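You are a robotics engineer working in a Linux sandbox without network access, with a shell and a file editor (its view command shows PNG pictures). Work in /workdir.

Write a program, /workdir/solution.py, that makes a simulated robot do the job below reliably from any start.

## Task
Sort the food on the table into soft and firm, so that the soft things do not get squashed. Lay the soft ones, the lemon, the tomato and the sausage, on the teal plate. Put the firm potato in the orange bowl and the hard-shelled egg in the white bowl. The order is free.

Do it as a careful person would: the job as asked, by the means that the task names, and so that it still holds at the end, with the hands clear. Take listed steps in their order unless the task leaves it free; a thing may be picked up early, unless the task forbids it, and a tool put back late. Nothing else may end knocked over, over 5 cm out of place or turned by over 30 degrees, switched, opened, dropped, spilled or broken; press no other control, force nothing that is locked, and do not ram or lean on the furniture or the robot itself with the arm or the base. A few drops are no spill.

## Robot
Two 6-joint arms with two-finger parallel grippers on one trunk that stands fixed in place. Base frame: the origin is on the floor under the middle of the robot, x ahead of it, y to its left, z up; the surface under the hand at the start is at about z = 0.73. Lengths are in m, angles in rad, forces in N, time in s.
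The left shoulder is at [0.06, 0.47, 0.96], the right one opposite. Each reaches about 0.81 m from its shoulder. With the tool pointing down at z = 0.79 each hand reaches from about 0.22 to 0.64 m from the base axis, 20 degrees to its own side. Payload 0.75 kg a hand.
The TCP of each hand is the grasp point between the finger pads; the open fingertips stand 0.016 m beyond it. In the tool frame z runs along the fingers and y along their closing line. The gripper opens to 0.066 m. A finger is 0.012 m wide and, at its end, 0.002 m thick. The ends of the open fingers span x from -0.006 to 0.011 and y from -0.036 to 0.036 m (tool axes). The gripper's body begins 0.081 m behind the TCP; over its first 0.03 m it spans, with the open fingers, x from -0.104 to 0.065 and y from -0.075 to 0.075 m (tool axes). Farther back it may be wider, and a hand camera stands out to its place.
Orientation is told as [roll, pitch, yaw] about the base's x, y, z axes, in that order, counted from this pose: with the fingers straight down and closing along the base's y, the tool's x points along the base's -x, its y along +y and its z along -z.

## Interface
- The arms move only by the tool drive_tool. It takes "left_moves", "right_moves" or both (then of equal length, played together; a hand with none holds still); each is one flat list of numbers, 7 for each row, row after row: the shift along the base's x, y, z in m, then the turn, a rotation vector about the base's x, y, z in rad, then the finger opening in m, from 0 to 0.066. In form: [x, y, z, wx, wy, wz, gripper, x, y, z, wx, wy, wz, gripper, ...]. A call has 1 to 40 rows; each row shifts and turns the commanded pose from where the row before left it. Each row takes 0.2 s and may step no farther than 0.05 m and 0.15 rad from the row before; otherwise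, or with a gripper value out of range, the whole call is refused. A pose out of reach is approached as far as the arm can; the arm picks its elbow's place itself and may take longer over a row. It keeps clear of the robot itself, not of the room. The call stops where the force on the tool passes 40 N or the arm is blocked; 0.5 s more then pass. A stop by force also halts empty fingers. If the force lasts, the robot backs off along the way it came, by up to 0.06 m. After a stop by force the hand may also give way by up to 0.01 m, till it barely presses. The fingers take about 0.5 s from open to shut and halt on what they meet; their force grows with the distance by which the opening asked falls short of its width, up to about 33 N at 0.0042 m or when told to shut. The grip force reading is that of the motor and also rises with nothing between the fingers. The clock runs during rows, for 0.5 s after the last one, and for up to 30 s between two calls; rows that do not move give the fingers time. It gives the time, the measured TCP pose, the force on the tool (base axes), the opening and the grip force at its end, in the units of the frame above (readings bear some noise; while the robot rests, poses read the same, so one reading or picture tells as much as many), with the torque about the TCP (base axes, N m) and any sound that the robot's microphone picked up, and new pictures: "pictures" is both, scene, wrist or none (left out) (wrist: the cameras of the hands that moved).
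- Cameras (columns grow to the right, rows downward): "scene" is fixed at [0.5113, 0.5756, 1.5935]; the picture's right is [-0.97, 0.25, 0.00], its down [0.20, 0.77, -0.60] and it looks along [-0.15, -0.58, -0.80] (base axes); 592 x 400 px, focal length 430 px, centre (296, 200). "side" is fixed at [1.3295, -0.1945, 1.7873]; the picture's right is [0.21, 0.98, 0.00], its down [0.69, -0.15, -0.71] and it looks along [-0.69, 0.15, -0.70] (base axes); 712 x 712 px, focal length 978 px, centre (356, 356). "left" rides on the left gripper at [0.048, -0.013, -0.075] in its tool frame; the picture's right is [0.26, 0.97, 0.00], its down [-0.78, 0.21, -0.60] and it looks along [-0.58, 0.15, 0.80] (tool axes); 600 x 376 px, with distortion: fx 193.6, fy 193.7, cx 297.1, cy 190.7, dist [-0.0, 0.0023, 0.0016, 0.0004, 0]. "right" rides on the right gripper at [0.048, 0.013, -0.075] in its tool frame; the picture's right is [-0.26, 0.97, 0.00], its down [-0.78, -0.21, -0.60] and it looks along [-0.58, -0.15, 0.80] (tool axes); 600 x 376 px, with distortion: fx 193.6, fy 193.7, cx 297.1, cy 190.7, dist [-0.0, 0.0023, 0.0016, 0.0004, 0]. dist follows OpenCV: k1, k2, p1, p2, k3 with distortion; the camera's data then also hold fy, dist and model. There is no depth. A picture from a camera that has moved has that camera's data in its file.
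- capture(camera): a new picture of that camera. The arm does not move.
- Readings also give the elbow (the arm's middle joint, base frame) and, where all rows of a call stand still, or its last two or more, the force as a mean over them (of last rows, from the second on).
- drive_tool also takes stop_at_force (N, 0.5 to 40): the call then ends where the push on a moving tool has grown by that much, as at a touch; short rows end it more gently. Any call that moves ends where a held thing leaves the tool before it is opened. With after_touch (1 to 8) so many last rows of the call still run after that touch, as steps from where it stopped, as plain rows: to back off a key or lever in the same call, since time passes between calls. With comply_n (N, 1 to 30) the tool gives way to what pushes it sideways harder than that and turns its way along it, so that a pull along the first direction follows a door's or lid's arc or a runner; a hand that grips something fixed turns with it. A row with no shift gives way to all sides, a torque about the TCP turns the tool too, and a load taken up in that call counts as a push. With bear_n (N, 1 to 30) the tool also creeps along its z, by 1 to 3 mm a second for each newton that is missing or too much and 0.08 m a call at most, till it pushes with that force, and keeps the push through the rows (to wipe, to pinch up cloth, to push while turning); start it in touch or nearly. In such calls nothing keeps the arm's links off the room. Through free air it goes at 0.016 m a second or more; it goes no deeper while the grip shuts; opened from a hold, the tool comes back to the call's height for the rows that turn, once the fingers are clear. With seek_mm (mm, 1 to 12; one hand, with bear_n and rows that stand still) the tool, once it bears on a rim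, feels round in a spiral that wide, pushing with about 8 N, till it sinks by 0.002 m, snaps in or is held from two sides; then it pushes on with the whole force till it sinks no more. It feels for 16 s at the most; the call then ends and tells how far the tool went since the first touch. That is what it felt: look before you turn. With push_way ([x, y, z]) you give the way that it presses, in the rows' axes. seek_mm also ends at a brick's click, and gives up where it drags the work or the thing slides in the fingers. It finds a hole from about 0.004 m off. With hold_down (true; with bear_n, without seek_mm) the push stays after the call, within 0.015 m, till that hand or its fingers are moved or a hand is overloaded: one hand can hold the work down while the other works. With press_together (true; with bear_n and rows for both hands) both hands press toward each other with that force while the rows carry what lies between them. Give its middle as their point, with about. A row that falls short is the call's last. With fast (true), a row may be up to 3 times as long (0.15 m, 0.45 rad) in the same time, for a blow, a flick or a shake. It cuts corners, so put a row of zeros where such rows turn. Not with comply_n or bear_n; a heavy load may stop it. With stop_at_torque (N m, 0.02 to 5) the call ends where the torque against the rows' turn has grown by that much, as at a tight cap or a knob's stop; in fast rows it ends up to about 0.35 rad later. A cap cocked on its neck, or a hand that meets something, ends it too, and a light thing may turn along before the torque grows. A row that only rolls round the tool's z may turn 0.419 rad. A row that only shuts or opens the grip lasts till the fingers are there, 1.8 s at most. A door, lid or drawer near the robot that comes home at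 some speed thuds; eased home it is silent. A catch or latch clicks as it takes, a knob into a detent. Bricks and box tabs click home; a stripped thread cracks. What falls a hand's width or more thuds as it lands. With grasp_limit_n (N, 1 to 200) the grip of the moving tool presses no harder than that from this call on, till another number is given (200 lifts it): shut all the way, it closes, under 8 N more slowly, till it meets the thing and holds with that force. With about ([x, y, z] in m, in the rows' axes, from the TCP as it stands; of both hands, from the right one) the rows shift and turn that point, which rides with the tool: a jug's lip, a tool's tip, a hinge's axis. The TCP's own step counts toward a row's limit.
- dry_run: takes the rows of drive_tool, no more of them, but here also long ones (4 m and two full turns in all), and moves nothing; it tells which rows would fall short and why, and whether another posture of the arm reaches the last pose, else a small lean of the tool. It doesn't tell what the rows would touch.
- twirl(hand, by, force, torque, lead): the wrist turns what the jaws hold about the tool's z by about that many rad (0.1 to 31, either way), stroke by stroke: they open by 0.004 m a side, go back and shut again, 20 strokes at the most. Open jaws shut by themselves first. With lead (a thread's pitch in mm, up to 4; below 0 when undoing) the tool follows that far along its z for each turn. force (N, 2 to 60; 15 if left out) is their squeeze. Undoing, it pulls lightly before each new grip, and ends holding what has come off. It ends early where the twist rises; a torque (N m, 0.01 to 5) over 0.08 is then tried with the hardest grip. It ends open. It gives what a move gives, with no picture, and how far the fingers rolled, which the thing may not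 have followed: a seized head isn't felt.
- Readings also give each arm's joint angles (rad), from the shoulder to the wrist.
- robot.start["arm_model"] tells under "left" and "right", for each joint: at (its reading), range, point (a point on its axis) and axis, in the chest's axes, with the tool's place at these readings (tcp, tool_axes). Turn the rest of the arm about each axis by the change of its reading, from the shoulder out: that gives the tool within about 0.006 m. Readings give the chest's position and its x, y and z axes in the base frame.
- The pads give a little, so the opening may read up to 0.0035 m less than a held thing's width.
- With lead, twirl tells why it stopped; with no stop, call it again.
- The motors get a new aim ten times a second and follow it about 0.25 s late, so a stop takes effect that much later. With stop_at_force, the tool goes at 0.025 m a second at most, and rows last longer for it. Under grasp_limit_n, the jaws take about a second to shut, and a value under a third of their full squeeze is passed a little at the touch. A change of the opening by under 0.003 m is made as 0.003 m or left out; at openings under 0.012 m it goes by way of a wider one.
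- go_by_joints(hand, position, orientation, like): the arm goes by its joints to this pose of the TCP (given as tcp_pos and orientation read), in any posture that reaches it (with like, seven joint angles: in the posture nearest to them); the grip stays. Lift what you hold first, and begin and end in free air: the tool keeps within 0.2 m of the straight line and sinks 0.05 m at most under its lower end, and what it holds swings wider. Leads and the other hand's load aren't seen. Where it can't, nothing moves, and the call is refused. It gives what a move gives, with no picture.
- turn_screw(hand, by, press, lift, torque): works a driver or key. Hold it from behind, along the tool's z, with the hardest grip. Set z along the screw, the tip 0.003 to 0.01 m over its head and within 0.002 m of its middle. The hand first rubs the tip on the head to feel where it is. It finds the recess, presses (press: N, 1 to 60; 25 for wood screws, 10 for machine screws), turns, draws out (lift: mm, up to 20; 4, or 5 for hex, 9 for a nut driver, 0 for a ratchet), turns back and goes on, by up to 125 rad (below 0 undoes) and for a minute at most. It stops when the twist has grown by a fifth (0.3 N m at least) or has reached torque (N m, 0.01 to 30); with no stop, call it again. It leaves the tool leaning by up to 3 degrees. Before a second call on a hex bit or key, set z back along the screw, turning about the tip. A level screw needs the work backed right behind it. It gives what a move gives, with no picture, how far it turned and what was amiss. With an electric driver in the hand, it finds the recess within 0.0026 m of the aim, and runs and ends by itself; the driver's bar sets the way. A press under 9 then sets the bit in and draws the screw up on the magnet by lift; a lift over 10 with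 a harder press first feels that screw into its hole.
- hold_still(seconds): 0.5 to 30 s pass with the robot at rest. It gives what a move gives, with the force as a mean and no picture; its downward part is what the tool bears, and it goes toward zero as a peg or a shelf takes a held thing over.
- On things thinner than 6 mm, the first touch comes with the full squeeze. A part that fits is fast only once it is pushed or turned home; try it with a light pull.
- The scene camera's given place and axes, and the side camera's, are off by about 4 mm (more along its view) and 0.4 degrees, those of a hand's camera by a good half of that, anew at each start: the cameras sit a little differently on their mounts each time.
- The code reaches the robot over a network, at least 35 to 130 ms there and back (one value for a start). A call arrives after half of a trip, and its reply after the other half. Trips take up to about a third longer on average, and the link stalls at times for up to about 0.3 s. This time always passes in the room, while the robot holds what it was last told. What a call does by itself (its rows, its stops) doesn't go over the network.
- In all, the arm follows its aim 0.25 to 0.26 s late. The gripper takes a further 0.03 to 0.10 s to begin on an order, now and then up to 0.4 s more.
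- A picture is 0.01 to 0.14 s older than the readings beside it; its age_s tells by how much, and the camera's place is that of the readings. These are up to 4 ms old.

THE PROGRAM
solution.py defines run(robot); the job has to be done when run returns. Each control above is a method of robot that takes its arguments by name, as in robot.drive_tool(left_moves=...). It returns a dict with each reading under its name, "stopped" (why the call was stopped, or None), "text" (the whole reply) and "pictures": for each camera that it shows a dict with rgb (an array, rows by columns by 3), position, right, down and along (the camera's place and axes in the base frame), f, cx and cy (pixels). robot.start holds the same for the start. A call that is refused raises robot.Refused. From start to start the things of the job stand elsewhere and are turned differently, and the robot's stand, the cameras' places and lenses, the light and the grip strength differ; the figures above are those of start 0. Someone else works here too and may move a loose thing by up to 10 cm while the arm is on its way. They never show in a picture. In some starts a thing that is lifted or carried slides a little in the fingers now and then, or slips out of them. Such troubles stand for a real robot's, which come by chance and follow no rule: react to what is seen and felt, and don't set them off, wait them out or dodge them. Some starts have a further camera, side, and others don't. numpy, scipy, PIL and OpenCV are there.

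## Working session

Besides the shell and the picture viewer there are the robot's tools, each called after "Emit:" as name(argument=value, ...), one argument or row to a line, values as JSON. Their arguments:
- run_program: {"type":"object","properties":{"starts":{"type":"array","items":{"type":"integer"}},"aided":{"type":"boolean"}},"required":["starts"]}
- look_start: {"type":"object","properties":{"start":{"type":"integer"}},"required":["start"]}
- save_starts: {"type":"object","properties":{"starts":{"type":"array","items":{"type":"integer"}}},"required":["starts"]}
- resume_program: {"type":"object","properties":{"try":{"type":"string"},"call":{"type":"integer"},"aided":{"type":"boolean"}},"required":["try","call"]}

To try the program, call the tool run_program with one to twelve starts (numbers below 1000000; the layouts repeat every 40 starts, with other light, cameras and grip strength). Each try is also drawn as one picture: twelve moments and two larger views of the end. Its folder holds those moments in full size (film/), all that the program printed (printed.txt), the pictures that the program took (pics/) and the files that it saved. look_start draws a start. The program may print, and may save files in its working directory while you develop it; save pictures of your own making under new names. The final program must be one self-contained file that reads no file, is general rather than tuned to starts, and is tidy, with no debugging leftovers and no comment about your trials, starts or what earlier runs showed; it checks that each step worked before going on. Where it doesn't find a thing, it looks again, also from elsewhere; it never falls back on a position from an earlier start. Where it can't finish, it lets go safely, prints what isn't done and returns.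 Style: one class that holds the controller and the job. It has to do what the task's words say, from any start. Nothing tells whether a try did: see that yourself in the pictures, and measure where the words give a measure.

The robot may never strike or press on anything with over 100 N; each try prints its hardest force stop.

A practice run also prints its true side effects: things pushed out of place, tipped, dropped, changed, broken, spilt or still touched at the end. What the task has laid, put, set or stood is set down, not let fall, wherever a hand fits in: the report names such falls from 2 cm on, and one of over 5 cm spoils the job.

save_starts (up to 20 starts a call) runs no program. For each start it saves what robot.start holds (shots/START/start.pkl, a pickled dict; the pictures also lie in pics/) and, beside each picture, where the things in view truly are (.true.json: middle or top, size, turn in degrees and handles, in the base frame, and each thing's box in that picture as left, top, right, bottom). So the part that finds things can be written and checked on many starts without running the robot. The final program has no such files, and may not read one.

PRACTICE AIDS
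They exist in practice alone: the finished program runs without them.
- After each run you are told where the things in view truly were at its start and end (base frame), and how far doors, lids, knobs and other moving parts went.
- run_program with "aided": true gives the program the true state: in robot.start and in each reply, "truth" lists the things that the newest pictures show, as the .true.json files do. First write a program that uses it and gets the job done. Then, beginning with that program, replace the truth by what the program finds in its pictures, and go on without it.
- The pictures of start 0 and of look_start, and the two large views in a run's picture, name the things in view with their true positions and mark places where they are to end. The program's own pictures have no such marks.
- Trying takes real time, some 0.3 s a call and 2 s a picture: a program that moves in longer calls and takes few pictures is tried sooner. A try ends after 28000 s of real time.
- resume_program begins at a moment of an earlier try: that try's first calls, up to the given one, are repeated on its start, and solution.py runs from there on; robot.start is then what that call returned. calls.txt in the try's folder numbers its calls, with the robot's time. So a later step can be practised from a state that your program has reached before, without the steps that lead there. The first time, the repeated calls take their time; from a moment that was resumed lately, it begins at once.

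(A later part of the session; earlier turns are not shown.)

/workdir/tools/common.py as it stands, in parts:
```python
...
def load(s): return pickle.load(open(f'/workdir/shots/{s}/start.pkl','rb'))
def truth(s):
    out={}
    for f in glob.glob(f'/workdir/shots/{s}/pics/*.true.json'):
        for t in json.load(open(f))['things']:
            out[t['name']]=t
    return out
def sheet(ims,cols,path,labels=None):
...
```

View /workdir/view/a.png

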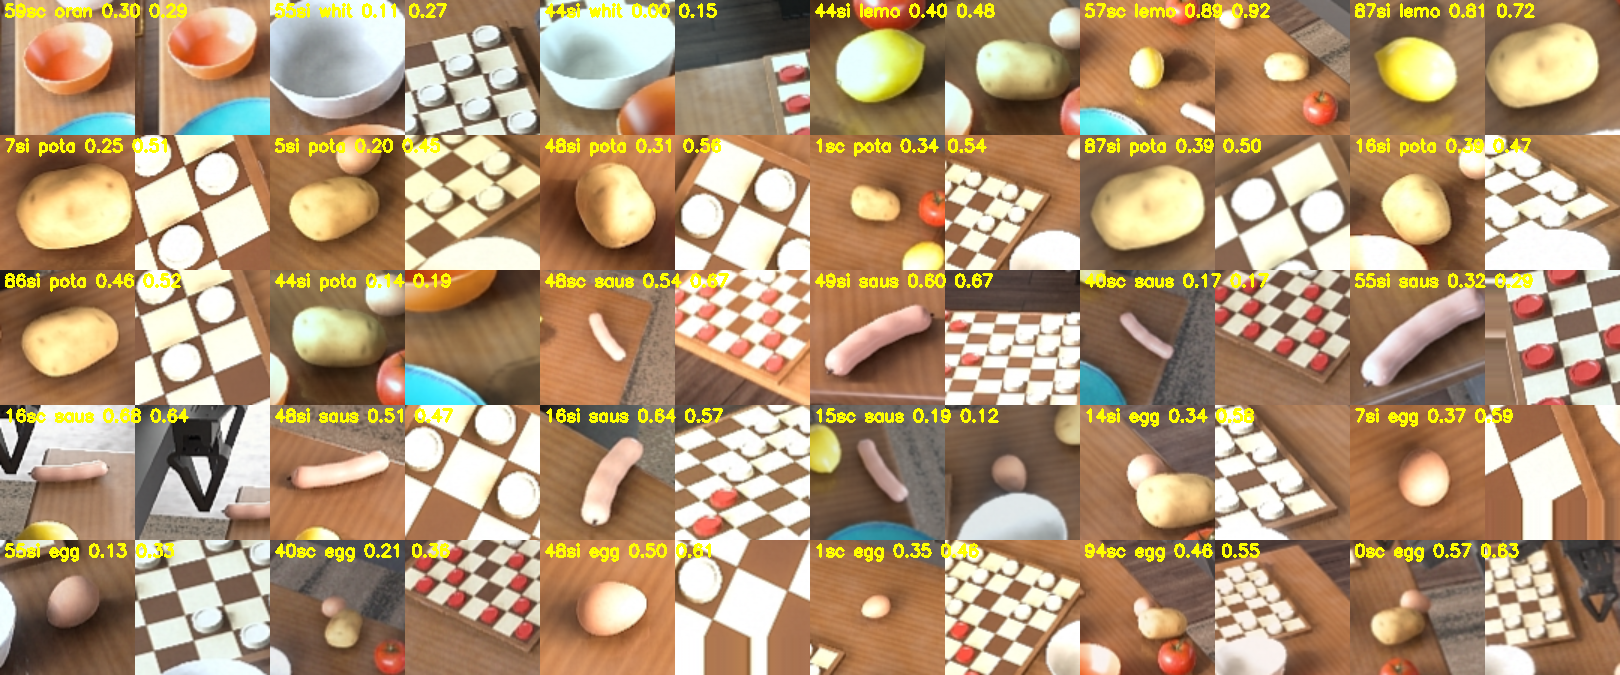

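```bash
cd /workdir; ls; ls tools runs | head -80; cat tools/motion_part.py
```

```text
pics
runs
shots
solution.py
start0
tools
view
runs:
002_start0
005_start0
006_start0
006_start1
007_start1
007_start2
008_start1
009_start1
010_start0
010_start3
010_start44
010_start45
010_start46
010_start87
010_start88
010_start89

tools:
collect1.py
collect_tail.py
common.py
dl.pkl
fitfinger.py
kin.py
motion_part.py
px.pkl
testfind.py
testfind2.py
vision_part.py
import numpy as np, pickle, cv2
from scipy.spatial.transform import Rotation
DOWN=np.diag([-1.,1,-1]); JOINTS=[0,1,3,4,5,6]
PLAY=np.array([.0035,.023,.011,.004,.006,.006])
def turn(v): return Rotation.from_rotvec(v).as_matrix()
def between(A,B): return Rotation.from_matrix(B@A.T).as_rotvec()
class Mover:
    def __init__(s,robot):
        s.robot=robot; s.now=robot.start; s.log=[('start',None,robot.start)]; s.steps=[]
        s.lag={h:np.zeros(6) for h in('left','right')}; s.opening={'left':.066,'right':.066}
    def pose(s,h): return np.array(s.now[h+'_tcp_pos']),Rotation.from_euler('xyz',s.now[h+'_orientation']).as_matrix()@DOWN
    def shoulder(s,h): return np.array(s.robot.start['arm_model'][h]['point'][1])+s.robot.start['chest position']
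    def forward(s,h,q):
        m=s.robot.start['arm_model'][h]; A,t=np.eye(3),np.array(s.robot.start['chest position'],float); axes,points=[],[]
        for j,angle in zip(JOINTS,q):
            a,p=np.array(m['axis'][j]),np.array(m['point'][j]); axes.append(A@a); points.append(A@p+t)
            B=turn(a*(angle-m['at'][j])); t,A=t+A@(p-B@p),A@B
        tcp=A@m['tcp']+t
        return tcp,A@np.transpose(m['tool_axes']),np.vstack([np.cross(axes,tcp-np.array(points)).T,np.transpose(axes)])
    def inverse(s,h,p,R):
        q=np.array(s.now[h+'_joint angles'])[JOINTS]
        for _ in range(30):
            P,A,J=s.forward(h,q); e=np.r_[p-P,between(A,R)]
            if np.abs(e).max()<1e-5: break
            q=q+np.clip(np.linalg.solve(J.T@J+1e-5*np.eye(6),J.T@e),-.3,.3)
        return q
    def drive(s,h,twist,step=.03,hold=0,**kw):
        n=int(max(1,np.ceil(np.linalg.norm(twist[:3])/step),np.ceil(np.linalg.norm(twist[3:])/.12)))
        rows=(list(twist/n)+[s.opening[h]])*n+([0]*6+[s.opening[h]])*hold
        s.now=s.robot.drive_tool(**{h+'_moves':[float(x) for x in rows]},**kw)
    def step(s,h,p,R,**kw):
        here=s.inverse(h,*s.pose(h)); there=s.inverse(h,p,R); dq=there-here; lag=s.lag[h]
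        edge=.8*PLAY*np.sign(dq)
        lead=np.where((edge-lag)*dq>0,lag+(edge-lag)*np.clip(np.abs(dq)/.002,0,1),lag)
        p0,R0,_=s.forward(h,here+lag); p1,R1,_=s.forward(h,there+lead)
        s.drive(h,np.r_[p1-p0,between(R0,R1)],**kw)
        got=s.inverse(h,*s.pose(h))
        s.lag[h]=np.clip(there+lead-got,-PLAY,PLAY)
        s.steps.append((dq,lag,lead,got-here,np.r_[p1-p0,between(R0,R1)],s.pose(h)))
        return np.r_[p-s.pose(h)[0],between(s.pose(h)[1],R)]
    def move(s,h,p,R,tol=.001,tries=4,**kw):
        out=[]
        for k in range(tries):
            miss=s.step(h,np.array(p,float),R,**kw); out.append((miss[:3]*1000).round(1).tolist()+[round(float(np.degrees(np.linalg.norm(miss[3:]))),1)])
            if np.linalg.norm(miss[:3])<tol or s.now['stopped']: break
        if s.now['stopped']: print('   ',h,np.round(p,3),out,s.now['stopped'] or '')
    def lean(s,h,p,yaw,reach=.57):
        d=p-s.shoulder(h); az=np.arctan2(d[1],d[0])
        for tilt in np.arange(0,1.0,.02):
            R=turn(tilt*np.array([np.sin(az),-np.cos(az),0]))@turn([0,0,yaw])@DOWN
            if np.linalg.norm(d-.2*R[:,2])<reach: break
        return R,tilt
```

```bash
cd /workdir; cat tools/vision_part.py; cat tools/testfind.py tools/testfind2.py; cat tools/common.py
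```

```text
from types import SimpleNamespace
import cv2
import numpy as np
from scipy.optimize import least_squares
from scipy.spatial import cKDTree
from scipy.spatial.transform import Rotation

TABLE = 0.73
WHITE = (255, 255, 255)
KINDS = {
    'plate': dict(half=(.111, .111, .012), height=.019, spread=.10,
                  tones=[(20, 105, 110), (60, 190, 198), (150, 235, 240)]),
    'orange bowl': dict(half=(.0675, .0675, .058), height=.056, spread=.08,
                        tones=[(150, 42, 10), (215, 78, 22), (253, 135, 50), (255, 205, 150)]),
    'white bowl': dict(half=(.0675, .0675, .058), height=.056, spread=.045,
                       tones=[(160, 154, 144), (210, 204, 193), WHITE]),
    'tomato': dict(half=(.0325, .0325, .028), height=.026, spread=.08,
                   tones=[(110, 25, 12), (205, 62, 32), (252, 120, 75)]),
    'lemon': dict(half=(.040, .029, .0285), height=.028, spread=.07,
                  tones=[(130, 102, 15), (225, 190, 45), (253, 240, 100), (255, 255, 200), WHITE]),
    'potato': dict(half=(.046, .033, .027), height=.026, spread=.04,
                   tones=[(110, 82, 45), (200, 158, 100), (243, 212, 148), (255, 250, 210), WHITE]),
    'sausage': dict(half=(.060, .0135, .012), height=.012, spread=.04,
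                    tones=[(165, 118, 103), (220, 170, 152), (250, 215, 200), WHITE]),
    'egg': dict(half=(.0285, .0215, .0215), height=.020, spread=.035,
                tones=[(165, 115, 88), (205, 150, 117), (245, 198, 162), (255, 240, 215), WHITE]),
}
VESSELS = ('plate', 'orange bowl', 'white bowl')

class Vision:
    @staticmethod
    def unit(v):
        return v / np.linalg.norm(v, axis=-1, keepdims=True)

    @staticmethod
    def tint(rgb):
        rgb = np.asarray(rgb, np.float32)
        top = rgb.max(-1)
        return np.stack([(rgb[..., 0] - rgb[..., 1]) / (top + 8), (rgb[..., 1] - rgb[..., 2]) / (top + 8), top / 700], -1)

    def colour_tables(self):
        levels = np.arange(2, 256, 4)
        cube = self.tint(np.stack(np.meshgrid(levels, levels, levels, indexing='ij'), -1)).reshape(-1, 3)
        tables = {}
        for name, kind in KINDS.items():
            tones = np.array(kind['tones'], float)
            path = np.concatenate([np.linspace(a, b, 20) for a, b in zip(tones, tones[1:])])
            distance = cKDTree(self.tint(path)).query(cube)[0] / kind['spread']
            tables[name] = np.exp(-.5 * distance ** 2).astype(np.float32)
        return tables

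    def make_view(self, picture):
        rgb = cv2.GaussianBlur(picture['rgb'], (0, 0), .7)
        level = rgb.astype(np.int32) >> 2
        return SimpleNamespace(
            eye=np.array(picture['position'], float), axes=np.array([picture[k] for k in ('right', 'down', 'along')], float),
            focal=np.array([picture['f'], picture.get('fy', picture['f'])]),
            middle=np.array([picture['cx'], picture['cy']]) - .5, lens=picture.get('dist', np.zeros(5)),
            rgb=rgb, lab=cv2.cvtColor(rgb.astype(np.float32) / 255, cv2.COLOR_RGB2Lab),
            code=level[..., 0] << 12 | level[..., 1] << 6 | level[..., 2],
            free=np.ones(rgb.shape[:2], np.float32))

    @staticmethod
    def project(view, points):
        c = (points - view.eye) @ view.axes.T
        depth = np.maximum(c[..., 2], 1e-3)
        x, y = np.clip(c[..., 0] / depth, -4, 4), np.clip(c[..., 1] / depth, -4, 4)
        k1, k2, p1, p2, k3 = view.lens
        r = x * x + y * y
        gain = 1 + r * (k1 + r * (k2 + r * k3))
        bent = [x * gain + 2 * p1 * x * y + p2 * (r + 2 * x * x), y * gain + p1 * (r + 2 * y * y) + 2 * p2 * x * y]
        return np.stack(bent, -1) * view.focal + view.middle

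    @staticmethod
    def sample(image, pixels):
        flat = pixels.reshape(-1, 2).astype(np.float32)
        rows = np.pad(flat, ((0, -len(flat) % 256), (0, 0))).reshape(-1, 256, 2)
        values = cv2.remap(image, rows, None, cv2.INTER_LINEAR)
        return values.reshape((-1,) + image.shape[2:])[:len(flat)].reshape(pixels.shape[:-1] + image.shape[2:])

    def silhouette(self, view, name, centres, yaw, count=24):
        """Points where the camera's rays graze the thing, for each of the centres."""
        shape = Rotation.from_rotvec([0, 0, yaw]).as_matrix() * KINDS[name]['half']
        eye = (view.eye - centres) @ np.linalg.inv(shape).T
        far = np.maximum(np.linalg.norm(eye, axis=-1, keepdims=True), 1.05)
        toward = self.unit(eye)
        across = self.unit(np.cross(toward, [1, 0, 0]))
        angle = np.linspace(0, 2 * np.pi, count, endpoint=False)[:, None]
        ring = np.cos(angle) * across[..., None, :] + np.sin(angle) * np.cross(toward, across)[..., None, :]
        ring = (toward / far)[..., None, :] + ring * np.sqrt(1 - far ** -2)[..., None, :]
        if name in VESSELS:
            ring = np.where(ring[..., 2:] > 0, self.unit(ring * [1, 1, 0] + 1e-9), ring)
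        return centres[..., None, :] + ring @ shape.T

    def rate(self, view, name, likeness, centres, yaw):
        """How well the thing, lying at each centre, explains the picture."""
        rim = self.project(view, self.silhouette(view, name, centres, yaw))
        middle = rim.mean(-2, keepdims=True)
        along = np.roll(rim, -1, -2) - np.roll(rim, 1, -2)
        normal = self.unit(along[..., ::-1] * [1, -1] + 1e-9)
        normal *= np.sign((normal * (rim - middle)).sum(-1, keepdims=True))
        band = np.maximum(.0045 * view.focal[0] / np.linalg.norm(centres - view.eye, axis=-1), 2)[..., None, None]
        inner, outer = rim - band * normal, rim + band * normal
        body = np.concatenate([inner, (inner + middle) / 2], -2)
        inside = self.sample(likeness, body).mean(-1)
        outside = self.sample(likeness, np.concatenate([outer, outer + band * normal], -2)).mean(-1)
        step = np.linalg.norm(self.sample(view.lab, inner) - self.sample(view.lab, outer), axis=-1)
        contrast = (np.minimum(step / 20, 1) * self.sample(view.free, inner)).mean(-1)
        return inside * contrast - .5 * outside * inside

    def score_map(self, view, name, grid):
        likeness = self.tables[name][view.code] * view.free
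        kind = KINDS[name]
        core = min(kind['half'][:2]) * .6 * np.array([[0, 0, 0], [1, 0, 0], [-1, 0, 0], [0, 1, 0], [0, -1, 0]])
        hopeful = self.sample(likeness, self.project(view, grid[..., None, :] + core)).mean(-1) > .3
        score, turned = np.zeros(grid.shape[:2], np.float32), np.zeros(grid.shape[:2])
        steps = {'sausage': 18, 'potato': 8, 'lemon': 6, 'egg': 6}.get(name, 1)
        if hopeful.any():
            yaws = np.arange(steps) * np.pi / steps
            rated = np.array([self.rate(view, name, likeness, grid[hopeful], yaw) for yaw in yaws])
            score[hopeful], turned[hopeful] = rated.max(0), yaws[rated.argmax(0)]
        return score, turned

    def cover(self, view, name, centre, yaw):
        rim = self.project(view, self.silhouette(view, name, centre, yaw))
        cv2.fillPoly(view.free, [rim.round().astype(np.int32)], 0)
import sys,time; sys.path.insert(0,'/workdir/tools')
from common import *; from vision_part import *
S=list(range(20))+list(range(40,60))+list(range(80,100))
S=S[int(sys.argv[1])::2]
TN={'plate':'teal melamine plate','orange bowl':'orange melamine bowl','white bowl':'white melamine bowl'}
V=Vision(); V.tables=V.colour_tables(); out=[]
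for s in S:
    d=load(s); T=truth(s)
    for cam in('scene','side'):
        v=V.make_view(d['pictures'][cam])
        for n,k in KINDS.items():
            t0=time.time()
            grid=np.stack(np.meshgrid(np.arange(.16,.82,.004),np.arange(-.54,.54,.004),TABLE+k['height'],indexing='ij'),-1)[:,:,0]
            sc,yw=V.score_map(v,n,grid); c=np.array(T[TN.get(n,n)]['centre'])
            near=np.linalg.norm(grid[...,:2]-c[:2],axis=-1)<(.03 if n!='sausage' else .045)
            i=np.unravel_index((sc*near).argmax(),sc.shape); j=np.unravel_index((sc*~(np.linalg.norm(grid[...,:2]-c[:2],axis=-1)<.05)).argmax(),sc.shape)
            out.append((s,cam,n,sc[i],sc[j],grid[i][:2]-c[:2],grid[j],time.time()-t0))
            V.cover(v,n,grid[i],yw[i])
pickle.dump(out,open(f'/tmp/find{sys.argv[1]}.pkl','wb'))
import sys; sys.path.insert(0,'/workdir/tools')
from common import *; from vision_part import *
np.set_printoptions(precision=3,suppress=True,linewidth=200)
out=pickle.load(open('/tmp/find0.pkl','rb'))+pickle.load(open('/tmp/find1.pkl','rb')); ims=[];lab=[];V=Vision()
for n in KINDS:
    o=[x for x in out if x[2]==n]; a=np.array([x[3] for x in o]); b=np.array([x[4] for x in o]); e=np.array([np.linalg.norm(x[5]) for x in o])
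    print(n.ljust(12),'true',np.percentile(a,[0,5,50]),'false',np.percentile(b,[50,95,100]),'wrong',(b>a).sum(),'err',np.percentile(e,[50,95,100]),'t',round(np.mean([x[7] for x in o]),2))
    for x in sorted(o,key=lambda x:x[3]-x[4])[:8]:
        if x[3]-x[4]>.1: break
        p=load(x[0])['pictures'][x[1]]; v=V.make_view(p); c=np.array(truth(x[0])[{'plate':'teal melamine plate','orange bowl':'orange melamine bowl','white bowl':'white melamine bowl'}.get(n,n)]['centre'])
        ims.append(np.hstack([cv2.resize(cv2.getRectSubPix(p['rgb'],(90,90),tuple(V.project(v,q).tolist())),(135,135)) for q in(c,x[6])])); lab.append(f'{x[0]}{x[1][:2]} {n[:4]} {x[3]:.2f} {x[4]:.2f}')
if ims: sheet(ims,6,'view/a.png',lab)
import pickle, json, numpy as np, cv2, glob, os
def load(s): return pickle.load(open(f'/workdir/shots/{s}/start.pkl','rb'))
def truth(s):
    out={}
    for f in glob.glob(f'/workdir/shots/{s}/pics/*.true.json'):
        for t in json.load(open(f))['things']:
            out[t['name']]=t
    return out
def sheet(ims,cols,path,labels=None):
    h=max(i.shape[0] for i in ims); w=max(i.shape[1] for i in ims)
    rows=(len(ims)+cols-1)//cols
    S=np.zeros((rows*h,cols*w,3),np.uint8)
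    for k,i in enumerate(ims):
        i=np.ascontiguousarray(i).copy()
        if labels: cv2.putText(i,str(labels[k]),(4,16),0,0.55,(255,255,0),2)
        S[k//cols*h:k//cols*h+i.shape[0],k%cols*w:k%cols*w+i.shape[1]]=i
    cv2.imwrite(path,S[...,::-1])
```

```bash
cd /workdir; cat tools/collect_tail.py; cat tools/fitfinger.py; cat shots/0/pics/000_scene.true.json | head -150
```

```text
def axis(t):
    if 'corners' not in t: return np.radians(t['yaw'])+(np.pi/2 if t['name']=='egg' else 0)
    c=np.array(t['corners']); d=max([c[2]-c[0],c[3]-c[1]],key=np.linalg.norm); return np.arctan2(d[1],d[0])
def run(robot):
    x=Mover(robot); T={t['name']:t for t in robot.start['truth']}
    park={'left':np.array([.2,.3,1.08]),'right':np.array([.2,-.3,1.08])}
    def home(h):
        p,R=x.pose(h); x.move(h,[p[0],p[1],max(p[2],.92)],R,tries=1); x.move(h,park[h],turn([0,0,-.8 if h=='left' else .8])@DOWN,tries=1)
    def snap(tag,h,cams):
        r=dict(x.now); r['pictures']={}
        for c in cams:
            q=robot.capture(camera=c); r['pictures'].update(q['pictures']); r['truth']=q['truth']
        x.log.append((tag,h,r))
    for h in park: home(h)
    snap('parked',None,['scene','side'])
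    for h in park:
        for n,t in T.items():
            if 'checker' in n: continue
            c=np.array(t['centre'])
            best=min(park,key=lambda k:np.linalg.norm(c-x.shoulder(k)))
            if best!=h and not(n=='tomato' and h=='left'): continue
            d=c-x.shoulder(h); az=np.arctan2(d[1],d[0])
            if 'melamine' in n:
                R,tilt=x.lean(h,c+[0,0,.05],az); hs=(.12,.05)
                for k in hs:
                    x.move(h,c+[0,0,k+.01],R,tol=.003); snap(n,h,[h])
                x.move(h,c+[0,0,.17]-.03*d,R,tries=1)
            else:
                yaw=az if n=='tomato' else az+(axis(t)-az+np.pi/2)%np.pi-np.pi/2
                R,tilt=x.lean(h,c+[0,0,.1],yaw)
                for k in (.14,.085,.055):
                    x.move(h,c-k*R[:,2],R,tol=.003,tries=2); snap(n,h,[h])
                x.move(h,c-.15*R[:,2],R,tries=1)
        home(h)
    pickle.dump(x.log,open('log.pkl','wb'))
import sys; sys.path.insert(0,'/workdir/tools')
from common import *; from kin import *
from scipy.optimize import least_squares
from scipy.ndimage import map_coordinates
np.set_printoptions(precision=4,suppress=True,linewidth=200)
S=list(range(20))+list(range(40,60))+list(range(80,100))
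def proj(I,P):
    c=(P-I['o'])@I['C'].T; x,y=c[...,0]/c[...,2],c[...,1]/c[...,2]; k1,k2,p1,p2,k3=I['dist']; r=x*x+y*y; g=1+r*(k1+r*(k2+r*k3))
    return np.stack([I['f']*(x*g+2*p1*x*y+p2*(r+2*x*x))+I['cx'],I['fy']*(y*g+p1*(r+2*y*y)+2*p2*x*y)+I['cy']],-1)
def inst(d,h,ims):
    p=d['pictures'][h]; R=rot(d[h+'_orientation']); t=np.array(d[h+'_tcp_pos'])
    I={k:v for k,v in p.items() if k!='rgb'}; I['C']=np.array([p['right'],p['down'],p['along']])@R; I['o']=R.T@(p['position']-t); I['h']=h
    G=0
    for im in ims:
        b=cv2.GaussianBlur(np.sqrt(im.astype(np.float32)),(0,0),1.0); G=G+np.sqrt((cv2.Sobel(b,-1,1,0)**2+cv2.Sobel(b,-1,0,1)**2).sum(2))
    I['G']=G/len(ims); I['im']=ims[0]; return I
Is=[]
for s in S:
    d=load(s)
    for h in('left','right'): Is.append(inst(d,h,[d['pictures'][h]['rgb']])); Is[-1]['s']=s
for h in('left','right'): o=np.array([I['o'] for I in Is if I['h']==h]); print(h,o.mean(0),o.std(0))

# three lines, each two points
g=np.array([[-.0166,.0335,-.05],[-.0035,.0335,.010],[-.002,.0335,.016],[.004,.0335,.016],[.0065,.036,.012],[.0165,.043,-.02]]).ravel()
def pts(g):
    G=g.reshape(3,2,3); P=[];T=[]
    for m in([1,1,1],[1,-1,1]):
        for (a,b),n in zip(G,(14,5,14)):
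            P+=[(a+(b-a)*t)*m for t in np.linspace(0,1,n)]; T+=[(b-a)*m]*n
    return np.array(P),np.array(T)
grid=np.stack(np.meshgrid(*[np.arange(-.007,.0071,.001)]*3),-1).reshape(-1,3)
def coarse(I,P):
    u=proj(I,P[None]-grid[:,None]); G=cv2.GaussianBlur(I['G'],(0,0),1.2); v=map_coordinates(np.sqrt(G),[u[...,1],u[...,0]],order=1).mean(1)-.02*(grid**2).sum(1)/.002**2/9
    return grid[v.argmax()]
def edges(I,P,T,dl,w):
    u=proj(I,P-dl); t=proj(I,P-dl+T*.01)-u; n=t[:,::-1]*[1,-1]; n/=np.linalg.norm(n,axis=1)[:,None]
    k=np.arange(-w,w+.01,.25); q=u[:,None]+n[:,None]*k[:,None]; v=map_coordinates(I['G'],[q[...,1],q[...,0]],order=3,prefilter=False)
    j=v.argmax(1); return q[np.arange(len(q)),j],n,(j>0)&(j<len(k)-1)&(v.max(1)>2)

for it in range(7):
    P,T=pts(g)
    if it in(0,2,4): DL=np.array([coarse(I,P) for I in Is])
    E=[edges(I,P,T,dl,4 if it<3 else 2.5) for I,dl in zip(Is,DL)]
    for rep in range(3):
        P,T=pts(g)
        for k,(I,(q,n,ok)) in enumerate(zip(Is,E)):
            DL[k]=least_squares(lambda d:np.r_[((proj(I,P-d)-q)*n).sum(1)*ok,d/.005],DL[k],loss='soft_l1',f_scale=.4,x_scale=.001).x
        m=np.r_[DL[0::2].mean(0),DL[1::2].mean(0)]; DL[0::2]-=m[:3]; DL[1::2]-=m[3:]
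        free=[0,1,3,4,7,8,12,13,15,16]
        def fill(x): G=g.copy(); G[free]=x; G[10:12]=G[7:9]; return G
        def res(x):
            P,_=pts(fill(x))
            return np.concatenate([((proj(I,P-d)-q)*n).sum(1)*ok for I,d,(q,n,ok) in zip(Is,DL,E)]+[(x-g[free])/.002])
        r=least_squares(res,g[free],loss='soft_l1',f_scale=.4,x_scale=.001); g=fill(r.x)
    print(it,g.reshape(6,3).round(4).tolist(),'res',np.median(np.abs(r.fun)).round(2),'mean',m,'std',DL.std(0))
R=r.fun[:-10].reshape(120,-1)
print(np.median(R[0::2],0).round(1)); print(np.median(R[1::2],0).round(1))
O=np.array([I['o'] for I in Is]); O[0::2]-=O[0::2].mean(0); O[1::2]-=O[1::2].mean(0); print('corr',[np.corrcoef(O[:,k],DL[:,k])[0,1] for k in range(3)])
L=pickle.load(open('runs/010_start0/log.pkl','rb'))
print(np.array([rot(r[h+'_orientation']).T@(r['pictures'][h]['position']-r[h+'_tcp_pos']) for t,h,r in L[2:] if h=='right']).std(0))
print('L',DL[0::2].mean(0),'R',DL[1::2].mean(0))
ims=[];P,T=pts(g)
for I,d in list(zip(Is,DL))[:8]:
    im=cv2.resize(I['im'][100:280,150:450],None,fx=1.4,fy=1.4)
    for u in proj(I,P-d): cv2.circle(im,tuple(((u-[150,100]+.5)*1.4-.5).round().astype(int)),1,(0,255,0),-1)
    ims.append(im)
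sheet(ims,4,'view/a.png'); pickle.dump({(I['s'],I['h']):d for I,d in zip(Is,DL)},open('tools/dl.pkl','wb'))
{"time_s": 0.0, "things": [{"name": "lemon", "centre": [0.318, 0.046, 0.758], "corners": [[0.302, 0.01, 0.758], [0.341, 0.028, 0.76], [0.336, 0.088, 0.759], [0.293, 0.059, 0.756]], "top_z": 0.787, "box": [308, 206, 333, 238]}, {"name": "teal melamine plate", "centre": [0.617, 0.123, 0.74], "size": [0.224, 0.218, 0.02], "yaw": -102.0, "tilt": 0, "foot_top_z": [0.73, 0.75], "box": [142, 239, 248, 336]}, {"name": "tomato", "centre": [0.375, -0.079, 0.756], "corners": [[0.381, -0.111, 0.76], [0.407, -0.073, 0.756], [0.367, -0.047, 0.757], [0.344, -0.087, 0.754]], "top_z": 0.782, "box": [270, 173, 297, 200]}, {"name": "sausage", "centre": [0.408, 0.198, 0.742], "corners": [[0.394, 0.146, 0.741], [0.431, 0.249, 0.744], [0.413, 0.251, 0.742], [0.378, 0.145, 0.741]], "top_z": 0.754, "box": [292, 267, 310, 322]}, {"name": "potato", "centre": [0.348, -0.199, 0.756], "size": [0.091, 0.066, 0.053], "yaw": 14.0, "tilt": 0, "foot_top_z": [0.73, 0.783], "box": [265, 138, 300, 163]}, {"name": "orange melamine bowl", "centre": [0.612, -0.132, 0.758], "size": [0.136, 0.133, 0.056], "yaw": -1.0, "tilt": 0, "foot_top_z": [0.73, 0.786], "box": [153, 160, 210, 210]}, {"name": "egg", "centre": [0.303, -0.247, 0.75], "size": [0.043, 0.043, 0.057], "yaw": -104.0, "tilt": 108, "foot_top_z": [0.718, 0.781], "box": [284, 127, 305, 143]}, {"name": "white melamine bowl", "centre": [0.538, -0.28, 0.758], "size": [0.136, 0.133, 0.056], "yaw": 180.0, "tilt": 0, "foot_top_z": [0.73, 0.786], "box": [178, 116, 231, 160]}, {"name": "cream checker", "centre": [0.448, -0.41, 0.746], "size": [0.03, 0.029, 0.008], "yaw": -168.0, "tilt": 0, "foot_top_z": [0.742, 0.75], "box": [227, 102, 237, 111]}, {"name":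 "cream checker", "centre": [0.408, -0.45, 0.746], "size": [0.03, 0.029, 0.008], "yaw": -118.0, "tilt": 0, "foot_top_z": [0.742, 0.75], "box": [238, 91, 248, 100]}, {"name": "cream checker", "centre": [0.488, -0.45, 0.746], "size": [0.03, 0.029, 0.008], "yaw": -171.0, "tilt": 0, "foot_top_z": [0.742, 0.75], "box": [211, 96, 221, 105]}, {"name": "cream checker", "centre": [0.408, -0.53, 0.746], "size": [0.03, 0.029, 0.008], "yaw": -119.0, "tilt": 0, "foot_top_z": [0.742, 0.75], "box": [233, 75, 243, 83]}, {"name": "red checker", "centre": [0.648, -0.45, 0.746], "size": [0.03, 0.029, 0.008], "yaw": -135.0, "tilt": 0, "foot_top_z": [0.742, 0.75], "box": [155, 105, 167, 114]}, {"name": "red checker", "centre": [0.608, -0.49, 0.746], "size": [0.03, 0.029, 0.008], "yaw": -108.0, "tilt": 0, "foot_top_z": [0.742, 0.75], "box": [168, 94, 179, 103]}, {"name": "red checker", "centre": [0.688, -0.41, 0.746], "size": [0.03, 0.029, 0.008], "yaw": -107.0, "tilt": 0, "foot_top_z": [0.742, 0.75], "box": [142, 117, 153, 126]}, {"name": "cream checker", "centre": [0.448, -0.57, 0.746], "size": [0.03, 0.029, 0.008], "yaw": -177.0, "tilt": 0, "foot_top_z": [0.742, 0.75], "box": [218, 69, 228, 77]}]}
```

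View /workdir/start0/pics/000_side.png

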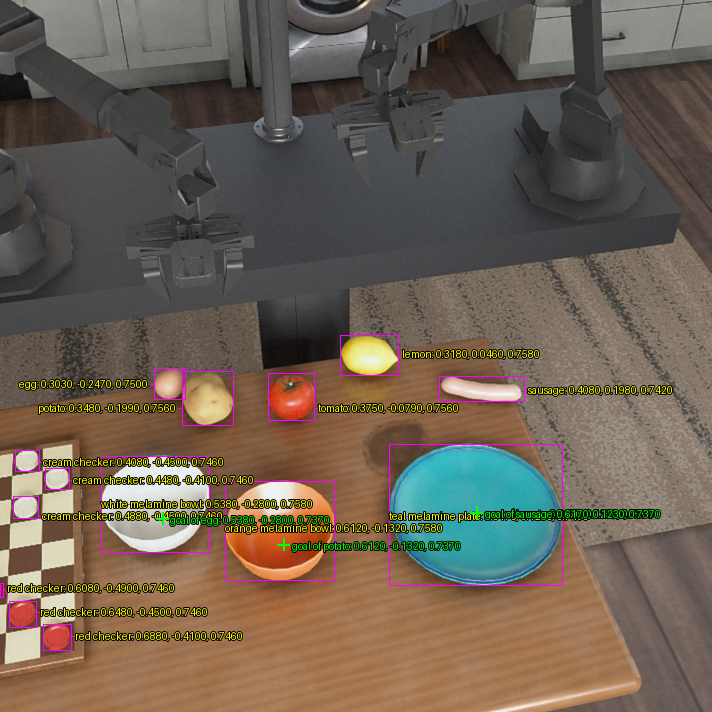

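```bash
cd /workdir; cat > /tmp/v.py <<'E'
import sys; sys.path.insert(0,'/workdir/tools')
from common import *
L=pickle.load(open('runs/010_start0/log.pkl','rb'))
ims=[];lab=[]
for t,h,r in L[2:]:
    if 'melamine' in t: continue
    ims.append(r['pictures'][h]['rgb'][0:280,120:480]); lab.append(t+' '+h)
sheet(ims[:15],3,'view/a.png',lab)
print(len(ims))
E
python3 /tmp/v.py
```

```text
18
```

View /workdir/view/a.png

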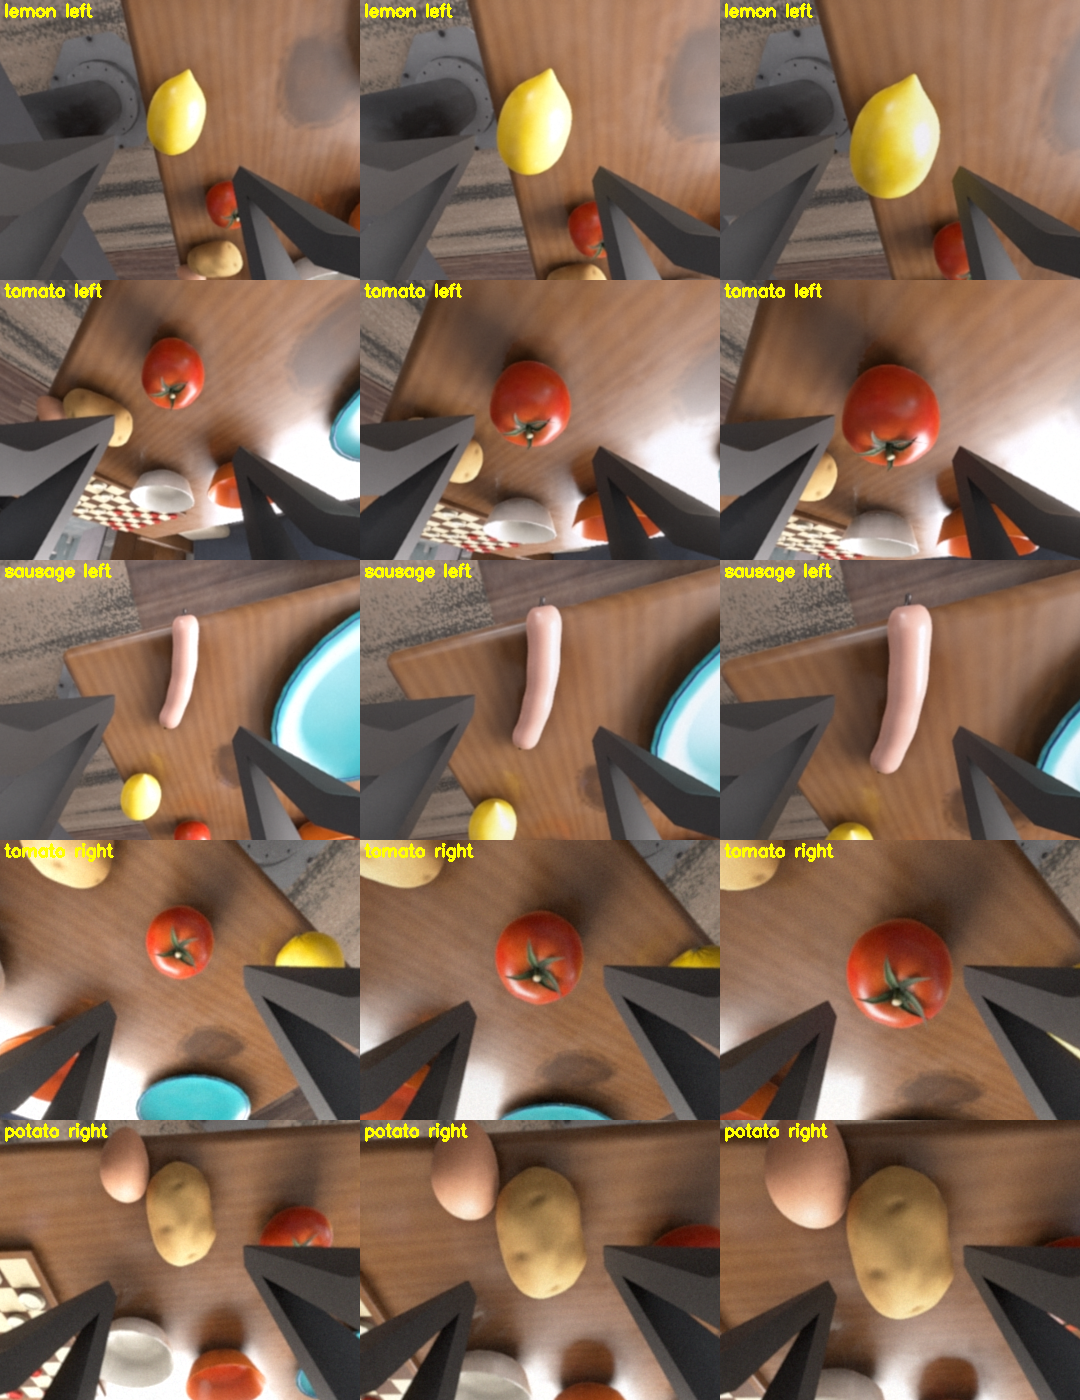

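```bash
cd /workdir; cat > /tmp/v.py <<'E'
import sys; sys.path.insert(0,'/workdir/tools')
from common import *
ims=[];lab=[]
for n in ('potato','egg','tomato'):
  for f in sorted(glob.glob('runs/0[01][07]_start*/log.pkl')):
    L=pickle.load(open(f,'rb'))
    x=[(t,h,r) for t,h,r in L[2:] if t==n]
    if not x: continue
    t,h,r=x[-1]
    ims.append(r['pictures'][h]['rgb'][20:240,180:420]); lab.append(f.split('/')[1][4:]+' '+h[0])
sheet(ims,5,'view/a.png',lab)
print(len(ims))
for s in range(20):
    T=truth(s); o=[]
    for n,sh in (('teal melamine plate','L'),('orange melamine bowl','LR'),('white melamine bowl','R'),('sausage','L'),('lemon','L'),('tomato','LR'),('potato','LR'),('egg','R')):
        c=np.array(T[n]['centre'][:2]); o.append(n[:3]+' '+'/'.join('%.2f'%np.linalg.norm(c-[.06,.47 if k=='L' else -.47]) for k in sh))
    print(s,' '.join(o),T['potato']['size'],T['egg']['size'])
E
python3 /tmp/v.py
```

```text
30
0 tea 0.66 ora 0.82/0.65 whi 0.51 sau 0.44 lem 0.50 tom 0.63/0.50 pot 0.73/0.40 egg 0.33 [0.091, 0.066, 0.053] [0.043, 0.043, 0.057]
1 tea 0.62 ora 0.76/0.70 whi 0.58 sau 0.43 lem 0.54 tom 0.49/0.56 pot 0.60/0.49 egg 0.28 [0.091, 0.066, 0.053] [0.043, 0.043, 0.057]
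2 tea 0.58 ora 0.65/0.74 whi 0.63 sau 0.38 lem 0.38 tom 0.52/0.69 pot 0.56/0.55 egg 0.38 [0.091, 0.066, 0.053] [0.043, 0.043, 0.057]
3 tea 0.63 ora 0.68/0.85 whi 0.66 sau 0.28 lem 0.43 tom 0.40/0.65 pot 0.50/0.68 egg 0.58 [0.091, 0.066, 0.053] [0.043, 0.043, 0.057]
4 tea 0.60 ora 0.65/0.62 whi 0.56 sau 0.34 lem 0.47 tom 0.52/0.54 pot 0.62/0.47 egg 0.38 [0.091, 0.066, 0.053] [0.043, 0.043, 0.057]
5 tea 0.67 ora 0.81/0.67 whi 0.56 sau 0.42 lem 0.51 tom 0.62/0.58 pot 0.75/0.44 egg 0.36 [0.091, 0.066, 0.053] [0.043, 0.043, 0.057]
6 tea 0.54 ora 0.67/0.71 whi 0.66 sau 0.26 lem 0.34 tom 0.54/0.66 pot 0.50/0.56 egg 0.46 [0.091, 0.066, 0.053] [0.043, 0.043, 0.057]
7 tea 0.64 ora 0.76/0.67 whi 0.60 sau 0.39 lem 0.53 tom 0.68/0.52 pot 0.80/0.47 egg 0.38 [0.091, 0.066, 0.053] [0.043, 0.043, 0.057]
8 tea 0.65 ora 0.72/0.70 whi 0.66 sau 0.33 lem 0.47 tom 0.57/0.51 pot 0.62/0.60 egg 0.37 [0.091, 0.066, 0.053] [0.043, 0.043, 0.057]
9 tea 0.69 ora 0.69/0.67 whi 0.68 sau 0.31 lem 0.46 tom 0.52/0.73 pot 0.66/0.47 egg 0.51 [0.091, 0.066, 0.053] [0.043, 0.043, 0.057]
10 tea 0.66 ora 0.70/0.62 whi 0.55 sau 0.42 lem 0.44 tom 0.60/0.53 pot 0.67/0.41 egg 0.34 [0.091, 0.066, 0.053] [0.043, 0.043, 0.057]
11 tea 0.62 ora 0.68/0.66 whi 0.52 sau 0.35 lem 0.45 tom 0.56/0.56 pot 0.63/0.47 egg 0.35 [0.091, 0.066, 0.053] [0.043, 0.043, 0.057]
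12 tea 0.68 ora 0.74/0.69 whi 0.65 sau 0.50 lem 0.39 tom 0.46/0.62 pot 0.60/0.51 egg 0.45 [0.091, 0.066, 0.053] [0.043, 0.043, 0.057]
13 tea 0.56 ora 0.68/0.71 whi 0.61 sau 0.31 lem 0.39 tom 0.48/0.57 pot 0.65/0.54 egg 0.32 [0.091, 0.066, 0.053] [0.043, 0.043, 0.057]
14 tea 0.64 ora 0.65/0.68 whi 0.60 sau 0.42 lem 0.40 tom 0.52/0.59 pot 0.60/0.49 egg 0.44 [0.091, 0.066, 0.053] [0.043, 0.043, 0.057]
15 tea 0.62 ora 0.71/0.68 whi 0.56 sau 0.42 lem 0.45 tom 0.51/0.56 pot 0.64/0.46 egg 0.45 [0.091, 0.066, 0.053] [0.043, 0.043, 0.057]
16 tea 0.63 ora 0.76/0.63 whi 0.55 sau 0.35 lem 0.50 tom 0.58/0.50 pot 0.75/0.48 egg 0.37 [0.091, 0.066, 0.053] [0.043, 0.043, 0.057]
17 tea 0.69 ora 0.79/0.70 whi 0.54 sau 0.47 lem 0.58 tom 0.55/0.55 pot 0.66/0.42 egg 0.29 [0.091, 0.066, 0.053] [0.043, 0.043, 0.057]
18 tea 0.66 ora 0.73/0.63 whi 0.58 sau 0.38 lem 0.48 tom 0.52/0.53 pot 0.70/0.46 egg 0.42 [0.091, 0.066, 0.053] [0.043, 0.043, 0.057]
19 tea 0.67 ora 0.82/0.67 whi 0.56 sau 0.42 lem 0.56 tom 0.70/0.43 pot 0.81/0.30 egg 0.37 [0.091, 0.066, 0.053] [0.043, 0.043, 0.057]
```

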